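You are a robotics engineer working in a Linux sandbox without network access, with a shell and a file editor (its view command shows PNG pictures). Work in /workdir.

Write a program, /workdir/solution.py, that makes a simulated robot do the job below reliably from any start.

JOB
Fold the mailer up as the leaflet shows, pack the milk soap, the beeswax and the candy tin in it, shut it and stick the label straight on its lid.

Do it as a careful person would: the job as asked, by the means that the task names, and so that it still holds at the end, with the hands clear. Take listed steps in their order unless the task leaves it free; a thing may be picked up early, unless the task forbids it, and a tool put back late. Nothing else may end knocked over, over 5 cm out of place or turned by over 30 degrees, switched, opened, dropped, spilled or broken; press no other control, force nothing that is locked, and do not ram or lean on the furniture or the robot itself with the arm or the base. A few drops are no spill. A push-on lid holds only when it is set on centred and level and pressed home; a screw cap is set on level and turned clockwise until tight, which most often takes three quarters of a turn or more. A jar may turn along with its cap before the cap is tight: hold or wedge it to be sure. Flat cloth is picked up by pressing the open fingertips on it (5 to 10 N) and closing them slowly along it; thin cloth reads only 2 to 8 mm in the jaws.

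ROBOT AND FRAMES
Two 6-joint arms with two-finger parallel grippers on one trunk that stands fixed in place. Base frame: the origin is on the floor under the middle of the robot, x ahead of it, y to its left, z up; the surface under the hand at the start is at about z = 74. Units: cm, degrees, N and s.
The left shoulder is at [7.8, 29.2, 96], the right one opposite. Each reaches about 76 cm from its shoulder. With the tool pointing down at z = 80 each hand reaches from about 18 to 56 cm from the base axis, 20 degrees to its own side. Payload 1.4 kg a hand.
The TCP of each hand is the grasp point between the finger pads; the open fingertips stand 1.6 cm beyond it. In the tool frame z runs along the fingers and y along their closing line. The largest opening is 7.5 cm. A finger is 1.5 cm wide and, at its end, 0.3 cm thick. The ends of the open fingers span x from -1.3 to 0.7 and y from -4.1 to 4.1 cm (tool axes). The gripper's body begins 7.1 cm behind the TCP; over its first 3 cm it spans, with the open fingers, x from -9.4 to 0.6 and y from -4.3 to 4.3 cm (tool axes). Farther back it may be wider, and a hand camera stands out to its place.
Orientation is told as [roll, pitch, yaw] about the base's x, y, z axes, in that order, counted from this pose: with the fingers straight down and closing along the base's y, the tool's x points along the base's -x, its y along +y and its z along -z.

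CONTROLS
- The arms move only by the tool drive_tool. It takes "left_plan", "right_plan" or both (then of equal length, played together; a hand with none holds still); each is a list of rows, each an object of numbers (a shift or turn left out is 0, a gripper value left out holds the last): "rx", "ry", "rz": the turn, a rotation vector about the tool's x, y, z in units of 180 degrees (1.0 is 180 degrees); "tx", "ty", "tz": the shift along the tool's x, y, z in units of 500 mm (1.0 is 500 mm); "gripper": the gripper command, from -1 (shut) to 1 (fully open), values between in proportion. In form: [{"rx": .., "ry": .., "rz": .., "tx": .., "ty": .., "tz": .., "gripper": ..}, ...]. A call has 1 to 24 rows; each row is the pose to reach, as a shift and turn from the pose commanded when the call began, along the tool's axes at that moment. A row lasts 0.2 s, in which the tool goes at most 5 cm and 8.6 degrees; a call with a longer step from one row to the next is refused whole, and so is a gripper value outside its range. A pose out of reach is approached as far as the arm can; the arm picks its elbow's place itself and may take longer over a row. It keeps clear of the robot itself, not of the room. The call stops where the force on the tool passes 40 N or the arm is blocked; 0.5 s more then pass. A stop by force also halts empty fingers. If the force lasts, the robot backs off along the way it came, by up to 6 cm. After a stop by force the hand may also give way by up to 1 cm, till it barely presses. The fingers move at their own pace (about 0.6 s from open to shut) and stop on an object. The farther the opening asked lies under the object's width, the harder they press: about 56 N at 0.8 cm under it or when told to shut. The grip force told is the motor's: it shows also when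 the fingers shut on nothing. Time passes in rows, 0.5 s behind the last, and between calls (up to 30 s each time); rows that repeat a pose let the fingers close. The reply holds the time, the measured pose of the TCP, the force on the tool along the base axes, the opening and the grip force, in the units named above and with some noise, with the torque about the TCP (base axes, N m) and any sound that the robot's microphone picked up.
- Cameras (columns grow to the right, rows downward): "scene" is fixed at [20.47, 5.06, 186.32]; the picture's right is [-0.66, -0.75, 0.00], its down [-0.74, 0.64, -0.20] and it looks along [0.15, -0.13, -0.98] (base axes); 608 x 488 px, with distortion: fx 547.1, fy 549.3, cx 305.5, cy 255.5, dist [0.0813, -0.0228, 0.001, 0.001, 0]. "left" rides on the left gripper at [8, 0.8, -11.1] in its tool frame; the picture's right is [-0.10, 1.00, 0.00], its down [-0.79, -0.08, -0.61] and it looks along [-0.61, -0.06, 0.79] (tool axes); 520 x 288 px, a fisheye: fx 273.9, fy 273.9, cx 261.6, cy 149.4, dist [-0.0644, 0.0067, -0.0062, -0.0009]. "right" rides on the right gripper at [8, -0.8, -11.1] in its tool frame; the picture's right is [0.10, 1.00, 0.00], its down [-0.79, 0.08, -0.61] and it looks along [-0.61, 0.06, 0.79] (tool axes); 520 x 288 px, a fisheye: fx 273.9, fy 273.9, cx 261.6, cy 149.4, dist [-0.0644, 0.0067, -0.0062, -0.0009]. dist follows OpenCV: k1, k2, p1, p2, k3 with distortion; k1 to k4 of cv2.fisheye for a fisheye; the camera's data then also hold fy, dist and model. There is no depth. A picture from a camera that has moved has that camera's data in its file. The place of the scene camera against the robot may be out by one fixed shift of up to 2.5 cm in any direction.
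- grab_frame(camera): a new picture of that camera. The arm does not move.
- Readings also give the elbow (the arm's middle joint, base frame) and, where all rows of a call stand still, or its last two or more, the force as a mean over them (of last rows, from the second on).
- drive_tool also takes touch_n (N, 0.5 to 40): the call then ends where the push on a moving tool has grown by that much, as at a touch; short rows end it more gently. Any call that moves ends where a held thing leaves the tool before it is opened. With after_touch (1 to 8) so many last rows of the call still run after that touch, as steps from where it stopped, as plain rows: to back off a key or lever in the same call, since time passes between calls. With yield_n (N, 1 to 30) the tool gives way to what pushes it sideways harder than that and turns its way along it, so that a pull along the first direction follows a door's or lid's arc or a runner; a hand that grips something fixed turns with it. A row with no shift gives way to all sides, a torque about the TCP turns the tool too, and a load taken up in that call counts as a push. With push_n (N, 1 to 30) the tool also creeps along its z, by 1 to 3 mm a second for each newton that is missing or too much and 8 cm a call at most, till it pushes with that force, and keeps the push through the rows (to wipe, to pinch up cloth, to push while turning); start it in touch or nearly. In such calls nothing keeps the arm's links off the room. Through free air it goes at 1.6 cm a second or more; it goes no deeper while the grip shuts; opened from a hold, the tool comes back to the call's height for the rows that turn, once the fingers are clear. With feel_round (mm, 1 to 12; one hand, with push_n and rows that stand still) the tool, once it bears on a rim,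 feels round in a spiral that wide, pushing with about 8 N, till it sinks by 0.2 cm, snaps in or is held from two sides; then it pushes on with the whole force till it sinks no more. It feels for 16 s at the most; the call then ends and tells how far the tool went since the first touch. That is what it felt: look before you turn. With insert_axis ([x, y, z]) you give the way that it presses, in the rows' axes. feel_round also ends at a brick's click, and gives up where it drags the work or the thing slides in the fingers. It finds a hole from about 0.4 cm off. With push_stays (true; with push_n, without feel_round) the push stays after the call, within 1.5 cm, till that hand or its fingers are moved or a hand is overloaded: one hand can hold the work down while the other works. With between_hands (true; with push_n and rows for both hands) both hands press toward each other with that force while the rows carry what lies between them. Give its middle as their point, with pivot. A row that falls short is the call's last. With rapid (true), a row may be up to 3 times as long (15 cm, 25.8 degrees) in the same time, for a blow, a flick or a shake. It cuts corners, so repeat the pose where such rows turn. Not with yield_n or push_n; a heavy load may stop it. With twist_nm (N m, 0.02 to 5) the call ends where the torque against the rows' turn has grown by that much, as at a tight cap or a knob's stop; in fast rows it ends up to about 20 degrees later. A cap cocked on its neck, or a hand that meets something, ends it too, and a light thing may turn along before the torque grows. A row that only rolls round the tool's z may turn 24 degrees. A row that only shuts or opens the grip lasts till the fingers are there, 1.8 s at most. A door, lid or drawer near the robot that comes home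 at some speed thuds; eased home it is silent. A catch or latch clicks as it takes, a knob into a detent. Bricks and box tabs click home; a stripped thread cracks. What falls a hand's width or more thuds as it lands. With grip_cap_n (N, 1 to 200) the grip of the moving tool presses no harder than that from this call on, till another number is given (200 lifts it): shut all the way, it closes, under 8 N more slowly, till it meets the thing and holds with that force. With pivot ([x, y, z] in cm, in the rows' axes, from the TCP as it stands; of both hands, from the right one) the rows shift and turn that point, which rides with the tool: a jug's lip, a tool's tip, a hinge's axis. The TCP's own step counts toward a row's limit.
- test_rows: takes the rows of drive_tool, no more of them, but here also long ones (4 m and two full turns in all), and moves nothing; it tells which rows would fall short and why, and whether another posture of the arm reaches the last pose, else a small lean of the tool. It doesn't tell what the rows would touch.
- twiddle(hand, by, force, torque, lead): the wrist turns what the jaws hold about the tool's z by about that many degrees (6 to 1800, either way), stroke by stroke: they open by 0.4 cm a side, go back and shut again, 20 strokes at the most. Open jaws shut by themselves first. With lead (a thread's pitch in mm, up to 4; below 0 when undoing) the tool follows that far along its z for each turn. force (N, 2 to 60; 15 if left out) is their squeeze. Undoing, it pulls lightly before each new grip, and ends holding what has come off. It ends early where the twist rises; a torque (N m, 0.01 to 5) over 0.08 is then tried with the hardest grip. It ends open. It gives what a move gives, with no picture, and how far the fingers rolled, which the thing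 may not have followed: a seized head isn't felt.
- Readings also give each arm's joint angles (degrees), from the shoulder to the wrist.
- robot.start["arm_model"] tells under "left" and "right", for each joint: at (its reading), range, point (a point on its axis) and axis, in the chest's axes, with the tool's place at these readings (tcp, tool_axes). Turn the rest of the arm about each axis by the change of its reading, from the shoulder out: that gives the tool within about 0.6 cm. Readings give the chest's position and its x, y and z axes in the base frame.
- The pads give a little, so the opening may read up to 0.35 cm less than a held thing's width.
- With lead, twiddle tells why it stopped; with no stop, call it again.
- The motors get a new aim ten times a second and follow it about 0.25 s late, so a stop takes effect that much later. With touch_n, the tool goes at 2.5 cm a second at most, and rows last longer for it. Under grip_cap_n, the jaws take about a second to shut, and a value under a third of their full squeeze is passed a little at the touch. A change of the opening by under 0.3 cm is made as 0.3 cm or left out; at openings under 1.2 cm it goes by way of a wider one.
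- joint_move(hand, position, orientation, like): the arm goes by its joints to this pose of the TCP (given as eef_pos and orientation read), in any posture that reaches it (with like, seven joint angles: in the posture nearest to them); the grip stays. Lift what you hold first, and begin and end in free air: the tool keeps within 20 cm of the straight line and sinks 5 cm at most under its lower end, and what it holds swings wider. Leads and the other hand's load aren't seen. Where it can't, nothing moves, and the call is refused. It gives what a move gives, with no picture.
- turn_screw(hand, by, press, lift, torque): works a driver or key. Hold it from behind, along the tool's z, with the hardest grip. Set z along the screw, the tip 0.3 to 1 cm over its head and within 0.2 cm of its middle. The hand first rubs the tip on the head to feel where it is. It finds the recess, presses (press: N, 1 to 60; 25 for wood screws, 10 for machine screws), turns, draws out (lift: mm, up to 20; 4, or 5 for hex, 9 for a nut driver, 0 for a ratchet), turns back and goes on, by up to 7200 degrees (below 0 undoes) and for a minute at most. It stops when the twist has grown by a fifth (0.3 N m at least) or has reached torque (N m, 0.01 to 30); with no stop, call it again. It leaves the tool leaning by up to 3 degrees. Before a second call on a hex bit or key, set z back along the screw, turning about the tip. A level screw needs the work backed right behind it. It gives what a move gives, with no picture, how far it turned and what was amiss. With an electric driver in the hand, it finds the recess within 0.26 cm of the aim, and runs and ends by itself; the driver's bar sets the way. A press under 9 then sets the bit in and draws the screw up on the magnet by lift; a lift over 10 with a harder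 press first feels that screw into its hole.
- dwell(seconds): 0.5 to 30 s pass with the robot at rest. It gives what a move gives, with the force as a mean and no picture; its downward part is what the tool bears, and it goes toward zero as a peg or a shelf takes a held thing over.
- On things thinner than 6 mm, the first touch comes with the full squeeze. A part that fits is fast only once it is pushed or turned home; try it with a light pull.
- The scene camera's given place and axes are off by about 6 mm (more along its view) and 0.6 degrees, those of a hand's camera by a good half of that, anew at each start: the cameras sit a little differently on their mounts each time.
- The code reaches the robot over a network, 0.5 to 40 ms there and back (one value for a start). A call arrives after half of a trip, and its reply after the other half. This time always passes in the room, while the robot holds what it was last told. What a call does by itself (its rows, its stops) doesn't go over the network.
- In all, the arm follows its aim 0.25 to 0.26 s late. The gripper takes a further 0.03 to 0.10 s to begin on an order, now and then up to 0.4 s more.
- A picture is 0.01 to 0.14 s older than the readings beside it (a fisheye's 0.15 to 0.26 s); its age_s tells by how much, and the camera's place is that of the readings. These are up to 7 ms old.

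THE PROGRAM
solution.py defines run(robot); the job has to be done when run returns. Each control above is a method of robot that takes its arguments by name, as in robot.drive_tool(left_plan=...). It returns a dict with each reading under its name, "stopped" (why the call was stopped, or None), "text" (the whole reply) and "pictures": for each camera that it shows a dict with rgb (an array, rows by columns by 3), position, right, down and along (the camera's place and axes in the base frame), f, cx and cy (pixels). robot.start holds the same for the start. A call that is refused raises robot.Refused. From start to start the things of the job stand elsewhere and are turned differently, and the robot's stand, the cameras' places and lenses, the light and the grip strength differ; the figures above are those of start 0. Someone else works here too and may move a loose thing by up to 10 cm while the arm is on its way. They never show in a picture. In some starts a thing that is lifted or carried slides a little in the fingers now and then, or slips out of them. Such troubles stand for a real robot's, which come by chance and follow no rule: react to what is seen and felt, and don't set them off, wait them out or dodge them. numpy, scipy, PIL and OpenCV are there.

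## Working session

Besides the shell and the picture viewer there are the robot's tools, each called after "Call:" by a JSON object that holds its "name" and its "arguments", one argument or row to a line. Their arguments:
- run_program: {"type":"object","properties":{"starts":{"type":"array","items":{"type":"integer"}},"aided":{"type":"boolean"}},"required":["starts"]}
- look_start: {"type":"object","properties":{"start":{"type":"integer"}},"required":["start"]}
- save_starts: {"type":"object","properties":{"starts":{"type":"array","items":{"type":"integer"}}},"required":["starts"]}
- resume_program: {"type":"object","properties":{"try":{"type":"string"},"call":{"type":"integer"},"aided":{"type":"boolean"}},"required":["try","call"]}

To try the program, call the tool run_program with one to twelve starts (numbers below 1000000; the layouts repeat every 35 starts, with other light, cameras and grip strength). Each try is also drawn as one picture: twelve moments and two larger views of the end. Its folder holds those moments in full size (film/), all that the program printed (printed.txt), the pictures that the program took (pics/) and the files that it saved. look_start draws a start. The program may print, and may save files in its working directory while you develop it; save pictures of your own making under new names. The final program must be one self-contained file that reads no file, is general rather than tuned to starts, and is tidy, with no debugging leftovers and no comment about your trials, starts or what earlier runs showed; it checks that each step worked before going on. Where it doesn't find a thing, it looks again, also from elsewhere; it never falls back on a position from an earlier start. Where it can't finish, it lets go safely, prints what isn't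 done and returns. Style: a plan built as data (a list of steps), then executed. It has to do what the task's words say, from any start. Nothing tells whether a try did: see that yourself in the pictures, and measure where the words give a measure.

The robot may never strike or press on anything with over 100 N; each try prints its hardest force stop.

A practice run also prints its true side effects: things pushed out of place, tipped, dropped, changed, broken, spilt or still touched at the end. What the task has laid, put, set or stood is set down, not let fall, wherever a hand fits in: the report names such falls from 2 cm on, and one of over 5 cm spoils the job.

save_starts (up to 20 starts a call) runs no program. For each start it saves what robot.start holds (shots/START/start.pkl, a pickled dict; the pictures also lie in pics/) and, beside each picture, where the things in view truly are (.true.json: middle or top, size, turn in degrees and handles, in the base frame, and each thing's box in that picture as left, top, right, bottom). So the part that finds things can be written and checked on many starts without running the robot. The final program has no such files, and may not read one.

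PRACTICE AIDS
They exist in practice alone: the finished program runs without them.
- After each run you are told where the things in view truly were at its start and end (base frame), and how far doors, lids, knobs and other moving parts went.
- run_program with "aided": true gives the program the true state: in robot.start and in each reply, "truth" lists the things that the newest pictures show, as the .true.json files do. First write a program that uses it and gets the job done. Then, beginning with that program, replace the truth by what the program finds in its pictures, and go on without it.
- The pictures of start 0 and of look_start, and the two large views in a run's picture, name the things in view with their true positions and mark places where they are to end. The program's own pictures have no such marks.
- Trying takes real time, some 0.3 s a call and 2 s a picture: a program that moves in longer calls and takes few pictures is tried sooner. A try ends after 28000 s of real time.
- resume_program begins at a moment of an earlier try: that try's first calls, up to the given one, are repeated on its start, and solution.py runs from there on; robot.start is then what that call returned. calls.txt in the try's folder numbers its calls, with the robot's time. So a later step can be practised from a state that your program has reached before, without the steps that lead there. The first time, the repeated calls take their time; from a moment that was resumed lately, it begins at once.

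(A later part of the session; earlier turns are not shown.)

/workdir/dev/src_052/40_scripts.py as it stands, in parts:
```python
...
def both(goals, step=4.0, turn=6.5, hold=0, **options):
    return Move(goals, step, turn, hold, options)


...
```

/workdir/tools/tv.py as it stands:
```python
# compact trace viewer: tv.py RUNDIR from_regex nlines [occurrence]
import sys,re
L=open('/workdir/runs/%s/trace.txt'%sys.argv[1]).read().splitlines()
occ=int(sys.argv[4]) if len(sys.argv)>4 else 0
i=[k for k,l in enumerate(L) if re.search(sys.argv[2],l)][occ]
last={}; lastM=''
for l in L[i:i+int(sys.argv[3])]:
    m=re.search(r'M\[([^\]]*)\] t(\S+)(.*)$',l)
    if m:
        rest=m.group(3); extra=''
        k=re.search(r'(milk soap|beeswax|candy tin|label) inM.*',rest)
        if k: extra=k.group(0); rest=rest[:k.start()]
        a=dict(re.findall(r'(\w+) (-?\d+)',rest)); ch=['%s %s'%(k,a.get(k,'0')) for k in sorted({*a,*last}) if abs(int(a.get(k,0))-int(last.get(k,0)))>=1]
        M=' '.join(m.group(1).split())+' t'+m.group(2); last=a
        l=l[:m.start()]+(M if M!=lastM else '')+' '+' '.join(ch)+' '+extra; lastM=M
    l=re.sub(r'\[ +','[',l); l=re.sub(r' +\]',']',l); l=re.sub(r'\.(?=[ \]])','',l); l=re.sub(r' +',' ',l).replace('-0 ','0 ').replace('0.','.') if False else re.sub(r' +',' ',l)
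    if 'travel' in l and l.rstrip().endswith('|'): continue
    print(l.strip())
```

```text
1040 #499 END M[44.3 -1.  -1. ] t0 back 91 front 90 Lbe 90 Lfe 90 Li 86 Lo 90 Lt 94 Lw 86 lid 32 Rbe 90 Rfe 90 Ri 91 Ro 90 Rt 88 Rw 86 tuck 71 milk soap inM [ 0.1 -4.8  1.3] yaw 2 tilt 0 beeswax inM [-0.6  5.9  1.1] yaw -3 tilt 0 candy tin inM [-0.9  0.9  1.2] yaw -39 tilt 0 label inM [ 17.9 -29.1   7.5] yaw -31 tilt 0

start 22: the program ran to its end; ended at 1046 s after 477 calls; force stops 0; side effects: none; picture: runs/052_start22/film.png
truly, at the start (base frame, cm): mailer middle [53.2, 2.4, 74.1], turned 100.0 degrees; milk soap middle [38.0, 46.3, 75.0], turned 165.0 degrees; mailer inside top [52.8, 2.3, 74.3], turned 100.0 degrees; beeswax middle [37.7, 26.9, 74.8], turned 101.0 degrees; candy tin middle [56.1, 42.0, 74.9], turned 90.0 degrees; label middle [38.4, -33.0, 81.5], turned -66.0 degrees; mailer left lid wing middle [37.7, -11.2, 74.1], turned to 0.0 degrees (shut 90.0, open 0.0); mailer tuck flap middle [27.6, -2.2, 74.1], turned to -0.0 degrees (shut 90.0, open 0.0); mailer lid middle [35.9, -0.7, 74.1], turned to -0.0 degrees (shut 90.0, open 0.0); mailer left back ear middle [46.6, -10.5, 74.1], turned to 0.0 degrees (shut 90.0, open 0.0); mailer back wall middle [44.5, 0.8, 74.1], turned to -0.0 degrees (shut 90.0, open 0.0); mailer right lid wing middle [34.0, 9.7, 74.1], turned to 0.0 degrees (shut 90.0, open 0.0); mailer right back ear middle [42.6, 12.2, 74.1], turned to 0.0 degrees (shut 90.0, open 0.0); mailer right inner wall middle [49.8, 21.8, 74.1], turned to 0.0 degrees (shut 90.0, open 0.0); mailer right wall top middle [50.4, 18.3, 74.1], turned to 0.0 degrees (shut 90.0, open 0.0); label feeder middle [41.9, -31.4,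 77.7], turned -66.0 degrees
truly, at the end (base frame, cm): mailer middle [44.1, -0.7, 74.1], turned -91.0 degrees; milk soap middle [44.7, -5.8, 75.3], turned 180.0 degrees; mailer inside top [44.5, -0.7, 74.3], turned -91.0 degrees; beeswax middle [44.3, 4.4, 75.1], turned 172.0 degrees; candy tin middle [43.7, -0.4, 75.2], turned 81.0 degrees; label middle [38.4, -33.0, 81.5], turned -66.0 degrees; label feeder middle [41.9, -31.4, 77.7], turned -66.0 degrees
truly, parts that move: mailer left lid wing turns from 90 (shut) to 0 (open) degrees: 0 at the start, -0.7 to 92.7 on the way, 87 at the end; mailer tuck flap turns from 90 (shut) to 0 (open) degrees: -0 at the start, -1.3 to 128.3 on the way, 76.3 at the end; mailer lid turns from 90 (shut) to 0 (open) degrees: -0 at the start, -3.5 to 48.3 on the way, 34.3 at the end; mailer left back ear turns from 90 (shut) to 0 (open) degrees: 0 at the start, -27.9 to 166 on the way, 89.5 at the end; mailer back wall turns from 90 (shut) to 0 (open) degrees: -0 at the start, -0 to 146.8 on the way, 90.6 at the end; mailer right lid wing turns from 90 (shut) to 0 (open) degrees: 0 at the start, 0 to 97 on the way, 86.8 at the end; mailer right back ear turns from 90 (shut) to 0 (open) degrees: 0 at the start, -27.9 to 153.8 on the way, 89.5 at the end; mailer right inner wall turns from 90 (shut) to 0 (open) degrees: 0 at the start, 0 to 111.1 on the way, 90.7 at the end
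Trouble in "shut the lid with its wings and flap inside": stopped in row 2 (right hand): the held thing left the tool; the commanded pose is now the measured one
 910 #415 TROUBLE stopped in row 2 (right hand): the held thing left the tool; the commanded pose is now the measured one | M[44.1 -0.4 -1. ] t0 back 90 front 90 Lbe 90 Lfe 90 Li 86 Lo 90 Lt 93 Lw 88 lid 43 Rbe 90 Rfe 90 Ri 91 Ro 90 Rt 89 Rw 88 tuck 127
Trouble in "shut the lid with its wings and flap inside": the left hand is 0.0 cm open
 952 #434 TROUBLE the left hand is 0.0 cm open | M[44.1 -0.7 -1. ] t0 back 91 front 90 Lbe 90 Lfe 90 Li 86 Lo 90 Lt 93 Lw 87 lid 34 Rbe 90 Rfe 90 Ri 91 Ro 90 Rt 89 Rw 87 tuck 76
Trouble in "shut the lid with its wings and flap inside": the left hand is 0.0 cm open
 989 #451 TROUBLE the left hand is 0.0 cm open | M[44.1 -0.7 -1. ] t0 back 91 front 90 Lbe 90 Lfe 90 Li 86 Lo 90 Lt 93 Lw 87 lid 34 Rbe 90 Rfe 90 Ri 91 Ro 90 Rt 89 Rw 87 tuck 76
Trouble in "shut the lid with its wings and flap inside": the left hand is 0.0 cm open
1028 #468 TROUBLE the left hand is 0.0 cm open | M[44.1 -0.7 -1. ] t0 back 91 front 90 Lbe 90 Lfe 90 Li 86 Lo 90 Lt 93 Lw 87 lid 34 Rbe 90 Rfe 90 Ri 91 Ro 90 Rt 89 Rw 87 tuck 76
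Not done: shut the lid with its wings and flap inside; stick the label on the lid; press the label down
1046 #477 END M[44.1 -0.7 -1. ] t0 back 91 front 90 Lbe 90 Lfe 90 Li 86 Lo 90 Lt 93 Lw 87 lid 34 Rbe 90 Rfe 90 Ri 91 Ro 90 Rt 89 Rw 87 tuck 76 milk soap inM [ 0.7 -5.1  1.3] yaw 1 tilt 0 beeswax inM [0.1 5.1 1.1] yaw -7 tilt 0 candy tin inM [-0.4  0.3  1.2] yaw 82 tilt 0 label inM [ -5.1 -32.4   7.5] yaw 25 tilt 0

start 23: the program ran to its end; ended at 893 s after 410 calls; force stops 0; side effects: none; picture: runs/052_start23/film.png
truly, at the start (base frame, cm): mailer middle [35.1, 4.5, 74.1], turned -109.0 degrees; milk soap middle [36.8, 42.2, 75.0], turned -21.0 degrees; mailer inside top [35.5, 4.3, 74.3], turned -109.0 degrees; beeswax middle [54.5, 45.0, 74.8], turned 123.0 degrees; candy tin middle [57.5, 23.5, 74.9], turned -157.0 degrees; label middle [56.3, -34.6, 81.5], turned -60.0 degrees; mailer right front ear middle [23.0, -3.6, 74.1], turned to -0.0 degrees (shut 90.0, open 0.0); mailer right outer wall middle [31.0, -7.5, 74.1], turned to -0.0 degrees (shut 90.0, open 0.0); mailer right wall top middle [29.8, -10.8, 74.1], turned to 0.0 degrees (shut 90.0, open 0.0); mailer front wall middle [26.7, 7.3, 74.1], turned to 0.0 degrees (shut 90.0, open 0.0); mailer right inner wall middle [28.7, -14.2, 74.1], turned to 0.0 degrees (shut 90.0, open 0.0); mailer right back ear middle [39.6, -9.3, 74.1], turned to 0.0 degrees (shut 90.0, open 0.0); mailer back wall middle [43.5, 1.6, 74.1], turned to -0.0 degrees (shut 90.0, open 0.0); mailer left front ear middle [30.5, 18.2, 74.1], turned to -0.0 degrees (shut 90.0, open 0.0); mailer right lid wing middle [48.3, -11.3, 74.1], turned to 0.0 degrees (shut 90.0, open 0.0); mailer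 left outer wall middle [39.2, 16.4, 74.1], turned to -0.0 degrees (shut 90.0, open 0.0)
truly, at the end (base frame, cm): mailer middle [45.2, 2.0, 74.1], turned -99.0 degrees; milk soap middle [40.0, 17.3, 75.0], turned 1.0 degrees; mailer inside top [45.6, 1.9, 74.3], turned -99.0 degrees; beeswax middle [54.5, 45.0, 74.8], turned 123.0 degrees; candy tin middle [56.9, 59.5, 74.9], turned -116.0 degrees; label middle [56.3, -34.6, 81.5], turned -60.0 degrees
truly, parts that move: mailer right front ear turns from 90 (shut) to 0 (open) degrees: -0 at the start, -25.4 to 160.8 on the way, 89.5 at the end; mailer right outer wall turns from 90 (shut) to 0 (open) degrees: -0 at the start, -0 to 90.4 on the way, 89.6 at the end; mailer right wall top turns from 90 (shut) to 0 (open) degrees: 0 at the start, 0 to 96.5 on the way, 88.9 at the end; mailer front wall turns from 90 (shut) to 0 (open) degrees: 0 at the start, 0 to 145.7 on the way, 90.4 at the end; mailer right inner wall turns from 90 (shut) to 0 (open) degrees: 0 at the start, 0 to 111.1 on the way, 90.5 at the end; mailer right back ear turns from 90 (shut) to 0 (open) degrees: 0 at the start, -27.9 to 149.2 on the way, 89.5 at the end; mailer back wall turns from 90 (shut) to 0 (open) degrees: -0 at the start, -0.1 to 147 on the way, 89.5 at the end; mailer left front ear turns from 90 (shut) to 0 (open) degrees: -0 at the start, -25.4 to 160.9 on the way, 89.5 at the end
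Trouble in "pack the milk soap": stopped in row 1 (left hand): the held thing left the tool; the commanded pose is now the measured one
 802 #348 TROUBLE stopped in row 1 (left hand): the held thing left the tool; the commanded pose is now the measured one | M[43.5  2.2  0. ] t0 back 89 front 90 Lbe 90 Lfe 90 Li 90 Lo 90 Lt 90 Rbe 90 Rfe 90 Ri 90 Ro 90 Rt 89
Trouble in "pack the milk soap": the left hand is 0.0 cm open
 831 #366 TROUBLE the left hand is 0.0 cm open | M[43.5  2.2  0. ] t0 back 89 front 90 Lbe 90 Lfe 90 Li 90 Lo 90 Lt 90 Rbe 90 Rfe 90 Ri 90 Ro 90 Rt 89
Trouble in "pack the milk soap": the mailer has moved
 856 #385 TROUBLE the mailer has moved | M[ 44.8   3.2 -11. ] t0 back 90 front 90 Lbe 90 Lfe 90 Li 90 Lo 90 Lt 90 Rbe 90 Rfe 90 Ri 90 Ro 90 Rt 89
Trouble in "pack the milk soap": stopped in row 4 (left hand): the held thing left the tool; the commanded pose is now the measured one
 883 #403 TROUBLE stopped in row 4 (left hand): the held thing left the tool; the commanded pose is now the measured one | M[45.2  2.  -9. ] t0 back 90 front 90 Lbe 90 Lfe 90 Li 90 Lo 90 Lt 90 Rbe 90 Rfe 90 Ri 90 Ro 90 Rt 89
Not done: pack the milk soap; pack the beeswax; pack the candy tin; shut the lid with its wings and flap inside; stick the label on the lid; press the label down
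 892 #410 END M[45.2  2.  -9. ] t0 back 90 front 90 Lbe 90 Lfe 90 Li 90 Lo 90 Lt 90 Rbe 90 Rfe 90 Ri 90 Ro 90 Rt 89 milk soap inM [-7.5 14.3  1. ] yaw 10 tilt 0 beeswax inM [ 2.5 43.9  0.8] yaw -48 tilt 0 candy tin inM [ 2.6 58.6  0.9] yaw 73 tilt 0 label inM [ 16.7 -34.4   7.5] yaw 39 tilt 0
```

```bash
cd /workdir
for s in 14 18 21; do echo "=== $s"; python3 tools/tv.py 052_start$s "STEP 24" 48 | cut -c1-190; done
```

```text
=== 14
927 #412 STEP 24 shut the lid with its wings and flap inside
934 #414 travel l [48.1 23.6 86.9] | 43 5.9 0 t0 Lbe 90 Lfe 90 Li 92 Lo 90 Lt 88 Rbe 90 Rfe 90 Ri 90 Ro 90 Rt 89 Rw 3 back 89 front 90
941 #417 l [6.2 12.1 12.9] err[-0.1 0 -0.4] F[6 0 0] w3.55 g0 r [6.2 -12.1 12.9] err[-0.1 0.1 0.1] F[1 0 0] w3.34 g0 |
943 #418 l [6.2 12.1 12.9] err[-0.1 -0.1 -0.4] F[3 0 1] w0.21 g58 r [6.2 -12.1 12.9] err[-0.1 0.1 0.1] F[-1 -1 0] w0.21 g58 | 43 6 -1 t0 Rw 0 lid -4
945 #419 l [3.2 11 13] err[0 -0 -0.3] F[4 0 0] w0.21 g58 r [3.2 -11 13] err[0.1 0.1 0.1] F[3 -1 1] w0.21 g58 | 43.1 6.1 0 t0 Lw 44 Rw 44
949 #420 l [0.3 7.9 11.6] err[-0.2 0.2 -0.3] F[0 -1 1] w0.2 g58 r [0.3 -7.9 11.6] err[-0.3 0.3 0.2] F[0 -1 4] w0.21 g58 | 42.9 6.2 0 t1 Lw 95 Rw 94 lid 13
950 #421 l [-0.8 7.9 10.1] err[-0.2 0.3 -0.4] F[1 0 0] w0.2 g58 r [-0.8 -7.9 10.1] err[-0.2 0.4 0.1] F[0 -1 3] w0.21 g58 | 42.8 6.4 1 t0 Lw 94
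953 #422 l [-1.3 8.1 8.7] err[-0.2 0.4 -0.3] F[1 -1 2] w0.2 g58 r [-1.3 -8.1 8.7] err[-0.1 0.5 0.2] F[-1 0 2] w0.21 g58 | 43 6.5 2 t1 Lw 91 Rw 92
954 #423 r [-1.3 -8.1 8.7] err[-0.1 0.4 0.2] F[0 1 2] w1.41 g0 | Rw 88
955 #424 r [-5.7 -8 9.9] err[0 0.1 0] F[1 1 0] w1.41 g0 | lid 39
961 #426 r [-3.5 -2 19.9] err[-0.2 0.1 -0.1] F[-2 -2 -1] w2.01 g0 | 43 6.4 2 t1 back 91
962 #427 r [-4.6 -2 18.9] err[0.2 0.1 0.1] F[3 2 0] w2.01 g0 |
964 #428 l [-1.3 8.1 8.7] err[-0.2 0.4 -0.3] F[1 0 2] w1.4 g0 | 42.9 6.4 1 t0 Lw 88
965 #429 l [-5.8 8 9.6] err[-0.2 -0 -0.2] F[1 -1 -2] w1.4 g0 | 42.6 6.5 3 t0
968 #430 l [-6 12.5 9.5] err[-0.1 0 -0.2] F[0 0 2] w0.0 g44 | lid 38
972 #431 l [-3.5 6.9 6.4] err[-0.2 -0 -0.2] F[-3 0 14] w0.0 g44 | 42.6 6.4 2 t0 Li 89 Lt 92 Lw 89
974 #432 r [-6.3 0 17.4] err[0.3 -0.3 0.3] F[4 -1 5] w5.97 g0 | Li 86 Lt 94 lid 41 tuck 17
975 #433 r [-6.9 -0 16.3] err[0.2 -0.3 -0.3] F[3 -1 4] w5.97 g0 | tuck 38
976 #434 r [-7.3 -0 15.1] err[0.5 -0.3 -0.5] F[0 -1 3] w5.97 g0 | tuck 54
977 #435 r [-7.2 0 13.9] err[0.8 -0.3 -0.5] F[0 -1 4] w5.98 g0 | tuck 70
978 #436 r [-6.9 -0 12.6] err[1.1 -0.3 -0.4] F[-2 -2 4] w5.68 g0 | tuck 86
979 #437 r [-6.1 0 11.6] err[1.3 -0.5 -0.3] F[-3 -2 2] w5.99 g1 | tuck 100
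981 #438 r [-5.2 -0 10.8] err[1.1 -0.4 -0.1] F[-1 0 2] w5.41 g1 | lid 40 tuck 113
982 #439 r [-4 -0 10.4] err[1.1 -0.3 0.4] F[1 1 2] w4.63 g1 | Lw 88 lid 38 tuck 127
983 #440 r [-3.2 0 10.4] err[0.4 -0.1 0.4] F[3 1 2] w3.82 g3 | tuck 132
986 #441 l [-4 16 10] err[-0.1 0 0] F[0 -1 -2] w0.0 g45 | Lt 93
988 #442 r [-3.5 0 9.7] err[0.3 -0.1 0.3] F[1 -1 5] w4.03 g2 | lid 41
990 #443 r [-3.7 -0 8.9] err[0.3 -0.1 0.5] F[1 0 4] w4.06 g2 | 42.5 6.4 2 t0 lid 46
992 #444 r [-4 -0 8.1] err[0.3 -0.1 0.4] F[1 0 3] w4.21 g3 | lid 51 tuck 131
993 #445 r [-4.2 -0 7.4] err[0.3 -0.1 0.4] F[2 1 4] w4.41 g3 | lid 55 tuck 129
995 #446 r [-1.7 -0 10.2] err[0.4 -0.2 0] F[0 -1 2] w4.92 g3 | 41.3 6.3 1 t0 lid 56 tuck 118
997 #447 r [-1.9 0 9.8] err[0.7 -0.2 0.3] F[-1 -1 3] w5.99 g1 | tuck 102
998 #448 r [-2.2 0 9] err[1.2 -0.1 0.6] F[-1 -2 4] w7.41 g0 | 41.2 6.3 1 t0 lid 59 tuck 82
999 #449 r [-2.5 0 7.9] err[0.7 -0.2 -0] F[2 0 5] w7.41 g1 | Lw 89 Rw 89 lid 79 tuck 78
1001 #450 r [-2.5 -0 6.8] err[0.7 -0.1 0.4] F[0 -3 9] w7.4 g0 | front 91 lid 85 tuck 63
1002 #451 r [-2.5 -0 6.8] err[0.5 -0.3 0.1] F[1 0 16] w7.4 g0 | lid 86 tuck 58
1004 #452 r [-2.5 -0 10.8] err[0.2 -0.4 -0.4] F[0 -1 -1] w7.39 g0 | Lw 88 Rw 88 lid 64 tuck 63
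1023 #459 LOOK [40 6.1 1.2] lid 49 | d [-1.2 -0.2 0.2]
1023 #459 TROUBLE the lid stands at only 49 degrees |
1027 #464 LOOK [39.9 6.3 1.2] lid 71 | d [-1.3 -0 0.2]
1027 #464 STEP 24 shut the lid with its wings and flap inside
=== 18
806 #377 STEP 24 shut the lid with its wings and flap inside
814 #379 travel l [50.1 15.7 86.9] | 44.6 -1 0 t0 Lbe 90 Lfe 90 Li 95 Lo 90 Lt 84 Rbe 90 Rfe 90 Ri 91 Ro 90 Rt 88 back 89 front 90
822 #383 l [6.2 12.1 12.9] err[-0.2 0.1 -0.2] F[-2 0 0] w3.52 g0 r [6.2 -12.1 12.9] err[-0 0.2 -0.1] F[-4 -1 0] w3.32 g0 |
824 #384 l [6.2 12.1 12.9] err[0 -0 -0.2] F[-2 1 0] w0.22 g56 r [6.2 -12.1 12.9] err[-0 0.3 -0.1] F[-3 -1 0] w0.22 g56 |
826 #385 l [3.2 11 13] err[0 0 -0.2] F[2 0 1] w0.22 g56 r [3.2 -11 13] err[0.2 0.2 -0.1] F[3 1 -1] w0.22 g56 | Lw 44 Rw 44
830 #386 l [0.3 7.9 11.6] err[-0.2 0 -0.1] F[1 1 2] w0.22 g57 r [0.3 -7.9 11.6] err[0.1 0.1 0] F[2 1 0] w0.2 g56 | 44.7 -0.9 0 t1 Lw 94 Rw 95 lid 14
831 #387 l [-0.8 7.9 10.1] err[-0.1 -0 -0.2] F[1 1 2] w0.22 g57 r [-0.8 -7.9 10.1] err[0.1 0.1 0] F[-1 -1 2] w0.22 g56 | 44.7 -0.9 0 t0
833 #388 l [-1.3 8.1 8.7] err[-0.1 0 -0.1] F[1 1 1] w0.22 g56 r [-1.3 -8.1 8.7] err[0.1 0.1 0.1] F[1 0 4] w0.22 g55 | 44.7 -0.9 0 t1 Lw 91 Rw 92
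834 #389 r [-1.3 -8.1 8.7] err[-0 -0 -0.1] F[0 1 1] w1.41 g0 | 44.7 -0.8 1 t1 Rw 88
836 #390 r [-5.7 -8 9.9] err[-0.1 0.1 -0.1] F[2 0 -2] w1.41 g0 | lid 40
842 #392 r [-3.5 -2 19.9] err[-0.1 0.1 -0.3] F[-4 -2 -1] w2.0 g0 | Lw 90 back 91
843 #393 r [-4.6 -2 18.9] err[0.2 0.2 -0.1] F[3 1 0] w2.0 g0 |
844 #394 l [-1.3 8.1 8.7] err[-0.1 0.1 -0.3] F[0 -1 2] w1.41 g0 | 44.7 -0.8 1 t0 Lw 88
845 #395 l [-5.8 8 9.6] err[-0.1 0.1 -0.2] F[0 -1 0] w1.41 g0 |
848 #396 l [-6 12.5 9.5] err[0 0.1 -0] F[-2 -1 2] w0.0 g43 |
852 #397 l [-3.5 6.9 6.4] err[-0.3 -0 -0.3] F[-2 2 13] w0.0 g43 | 44.7 -0.9 0 t0 Li 90 Lt 91 Lw 89 lid 39
854 #398 r [-6.3 -0 17.4] err[-0.3 -0.2 -0.3] F[2 0 3] w5.94 g0 | Li 86 Lt 94 lid 47 tuck 11
855 #399 r [-6.9 0 16.3] err[-0.3 -0.2 -0.6] F[2 0 4] w5.94 g0 | tuck 27
856 #400 r [-7.3 -0 15.1] err[-0.1 -0.2 -0.7] F[1 -1 4] w5.94 g0 | tuck 43
858 #401 r [-7.2 -0 13.9] err[0.1 -0.3 -0.8] F[-2 -1 4] w5.96 g0 | tuck 57
859 #402 r [-6.9 -0 12.6] err[0.3 -0.4 -0.5] F[-4 -2 3] w5.59 g1 | tuck 69
860 #403 r [-6.1 0 11.6] err[0.5 -0.4 -0.4] F[-2 1 4] w5.92 g2 | lid 48 tuck 83
861 #404 r [-5.2 0 10.8] err[0.7 -0.3 -0.3] F[-1 1 2] w5.54 g1 | tuck 101
863 #405 r [-4 0 10.4] err[0.7 -0.3 0.2] F[-1 0 3] w4.73 g0 | lid 47 tuck 116
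864 #406 r [-3.2 -0 10.4] err[-0.1 -0.1 0.1] F[1 0 3] w3.85 g4 | 44.8 -0.9 0 t0 lid 46 tuck 123
867 #407 l [-4 16 10] err[-0.2 0.1 0.1] F[0 0 -2] w0.0 g44 | Lt 93 Lw 88
869 #408 r [-3.5 -0 9.7] err[-0 -0 0.2] F[-1 0 6] w4.18 g2 | lid 48 tuck 120
870 #409 r [-3.7 0 8.9] err[-0.2 -0 0.1] F[-1 0 4] w4.18 g3 | lid 55
871 #410 r [-4 0 8.1] err[-0.1 -0 0.1] F[1 1 4] w4.18 g3 | lid 60
873 #411 r [-4.2 0 7.4] err[-0.1 -0.1 -0] F[1 1 3] w4.33 g3 | lid 65 tuck 116
875 #412 r [-1.7 0 10.2] err[0 -0.4 -0.3] F[-1 -1 1] w5.19 g0 | 44.2 -1 0 t0 tuck 106
876 #413 r [-1.9 0 9.8] err[0.3 -0.4 -0.1] F[-1 -1 3] w6.01 g0 | 44.1 -1 0 t0 Lw 89 Rw 89 lid 66 tuck 105
878 #414 r [-2.2 -0 9] err[0.7 -0.3 0] F[0 -1 2] w7.41 g0 | lid 71 tuck 104
879 #415 r [-2.5 0 7.9] err[0.6 -0.2 -0.3] F[3 -1 5] w7.41 g1 | lid 83 tuck 96
880 #416 r [-2.5 0 6.8] err[0.6 -0.2 -0.2] F[1 -1 8] w7.41 g0 | front 89 lid 91 tuck 88
882 #417 r [-2.5 0 6.8] err[0.3 -0.4 -0.4] F[1 0 14] w7.41 g0 |
884 #418 r [-2.5 0 10.8] err[-0.1 -0.3 -0.1] F[1 1 0] w7.41 g0 |
899 #425 LOOK [43.4 -2 -0.1] lid 86 | d [-0.7 -1 -0.1]
899 #425 STEP 25 stick the label on the lid
901 #427 LOOK [43.4 -2 -0] | d [-0.7 -1 -0]
901 #427 SEEN label scene [33.7 -36.4 -32.5] d [-0.7 -0.9 0.5]
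912 #431 SEEN label right [33.8 -36.6 -32.5] d [-0.6 -1.1 0.5]
=== 21
844 #406 STEP 24 shut the lid with its wings and flap inside
852 #408 travel l [50 17.2 86.9] | 43.5 -0.9 0 t0 Lbe 90 Lfe 90 Li 93 Lo 90 Lt 86 Rbe 90 Rfe 90 Ri 91 Ro 90 Rt 88 Rw 4 back 89 front 90
859 #411 l [6.2 12.1 12.9] err[0 -0.1 0.2] F[-2 0 0] w3.51 g0 r [6.2 -12.1 12.9] err[-0 0.2 0.1] F[-6 -1 -1] w3.34 g0 |
861 #412 l [6.2 12.1 12.9] err[0.1 -0.1 0.2] F[-3 0 0] w0.21 g51 r [6.2 -12.1 12.9] err[0 0.2 0.1] F[0 0 0] w0.21 g51 | 43.6 -0.8 -1 t0 Rw 0 lid -4
864 #413 l [3.2 11 13] err[0.2 -0.1 0.1] F[1 0 0] w0.21 g51 r [3.2 -11 13] err[0.2 0.1 -0] F[1 -1 -1] w0.21 g51 | 43.7 -0.9 -1 t0 Lw 45 Rw 44
867 #414 l [0.3 7.9 11.6] err[0 -0.1 0.1] F[-1 0 2] w0.21 g51 r [0.3 -7.9 11.6] err[0.1 -0 0] F[3 2 1] w0.21 g51 | Lw 95 Rw 94 lid 14
868 #415 l [-0.8 7.9 10.1] err[0.1 -0.1 0.1] F[1 0 2] w0.21 g51 r [-0.8 -7.9 10.1] err[-0 -0.1 0] F[0 -1 1] w0.21 g51 | 43.7 -1 -1 t0 Lw 96
870 #416 l [-1.3 8.1 8.7] err[-0.1 -0.1 0.2] F[0 0 2] w0.21 g51 r [-1.3 -8.1 8.7] err[0 -0 0] F[1 0 0] w0.21 g51 | Lw 92 Rw 91
872 #417 r [-1.3 -8.1 8.7] err[-0.1 -0.2 -0.1] F[0 0 0] w1.41 g0 | Rw 88
873 #418 r [-5.7 -8 9.9] err[-0 0.1 0.1] F[2 1 -2] w1.41 g0 | lid 40
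879 #420 r [-3.5 -2 19.9] err[-0.3 0.1 -0.2] F[0 0 0] w2.02 g0 | 43.7 -1 0 t0 back 91
880 #421 r [-4.6 -2 18.9] err[0.1 -0 -0] F[2 2 0] w2.02 g0 |
882 #422 l [-1.3 8.1 8.7] err[-0.1 0.1 0.1] F[0 0 1] w1.41 g0 | Lw 88
883 #423 l [-5.8 8 9.6] err[-0.1 0.1 -0] F[1 -1 -2] w1.41 g0 |
886 #424 l [-6 12.5 9.5] err[0.1 0.1 -0] F[-1 0 2] w0.0 g39 |
890 #425 l [-3.5 6.9 6.4] err[-0.1 0.2 -0.2] F[-3 1 14] w0.0 g39 | 43.7 -1 -1 t0 Li 91 Lt 90
892 #426 r [-6.3 -0 17.4] err[-0.3 -0.4 -0.4] F[4 0 3] w5.94 g0 | Li 86 Lt 94 lid 47 tuck 12
893 #427 r [-6.9 0 16.3] err[-0.2 -0.4 -0.7] F[2 0 4] w5.92 g0 | Lt 95 tuck 27
894 #428 r [-7.3 0 15.1] err[-0 -0.4 -0.7] F[0 -1 3] w5.94 g0 | tuck 40
895 #429 r [-7.2 -0 13.9] err[0.1 -0.4 -0.7] F[-1 -1 4] w5.94 g0 | tuck 55
897 #430 r [-6.9 0 12.6] err[0.4 -0.5 -0.5] F[-4 -1 4] w5.59 g2 | tuck 68
898 #431 r [-6.1 0 11.6] err[0.5 -0.4 -0.4] F[-5 -1 3] w5.92 g2 | lid 48 tuck 81
899 #432 r [-5.2 0 10.8] err[0.5 -0.4 -0.2] F[-1 0 2] w5.65 g1 | tuck 96
900 #433 r [-4 0 10.4] err[0.6 -0.3 0.3] F[-1 0 1] w4.72 g1 | lid 47 tuck 112
902 #434 r [-0.9 -0.1 11.8] err[0 0 0] F[1 1 1] w3.82 g2 | 43.9 -1 -1 t0 Lt 94 lid 42 tuck 120
902 #434 TROUBLE stopped in row 2 (right hand): the held thing left the tool; the commanded pose is now the measured one |
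903 #436 l [-3.3 6.8 7.1] err[0.1 -0.1 0.3] F[-2 2 2] w1.13 g0 | 44 -1 -1 t0 Lw 89 lid 41
905 #437 l [-7.8 10 10.6] err[-0.2 0.3 -0.7] F[1 0 -4] w1.2 g0 | 44 -0.9 -1 t0 Lw 88
912 #439 travel l [21.6 45.6 99] | back 90
914 #441 r [-0.9 -0.1 11.8] err[0 0.1 0] F[0 0 0] w5.12 g1 | 44.3 -0.9 -1 t0 lid 40 tuck 109
916 #442 r [-2.9 -2.6 17.9] err[-0.3 0 -0.7] F[0 0 -1] w5.1 g0 | 44.3 -1 -1 t0 Lw 86 Rw 86 lid 32 tuck 71
926 #447 LOOK [44.6 -0.6 -0.6] back 89 | d [0.3 0.4 0.4]
926 #447 STEP 24 shut the lid with its wings and flap inside
934 #449 travel l [51 17.1 86.9] | back 91
941 #452 l [6.2 12.1 12.9] err[-0.1 -0.3 0.1] F[0 0 0] w3.59 g0 r [6.2 -12.1 12.9] err[-0.1 0.2 0] F[-4 -1 1] w3.59 g0 |
943 #453 l [6.2 12.1 12.9] err[0 -0.3 0.2] F[-3 0 -1] w0.0 g40 r [6.2 -12.1 12.9] err[0.1 0.3 0] F[-3 -1 1] w0.0 g40 |
943 #453 TROUBLE the left hand is 0.0 cm open |
944 #455 l [6.2 12.1 12.9] err[0.1 -0.3 0.2] F[-3 1 0] w1.2 g0 |
946 #456 l [6.5 15.7 18.7] err[0.1 0.2 0.4] F[-3 1 -1] w1.2 g0 |
954 #459 r [6.2 -12.1 12.9] err[0.1 0.3 0] F[-3 -1 0] w1.2 g0 |
955 #460 r [6.6 -15.4 18.9] err[1.3 0.1 -0] F[-3 0 -1] w1.2 g0 |
```

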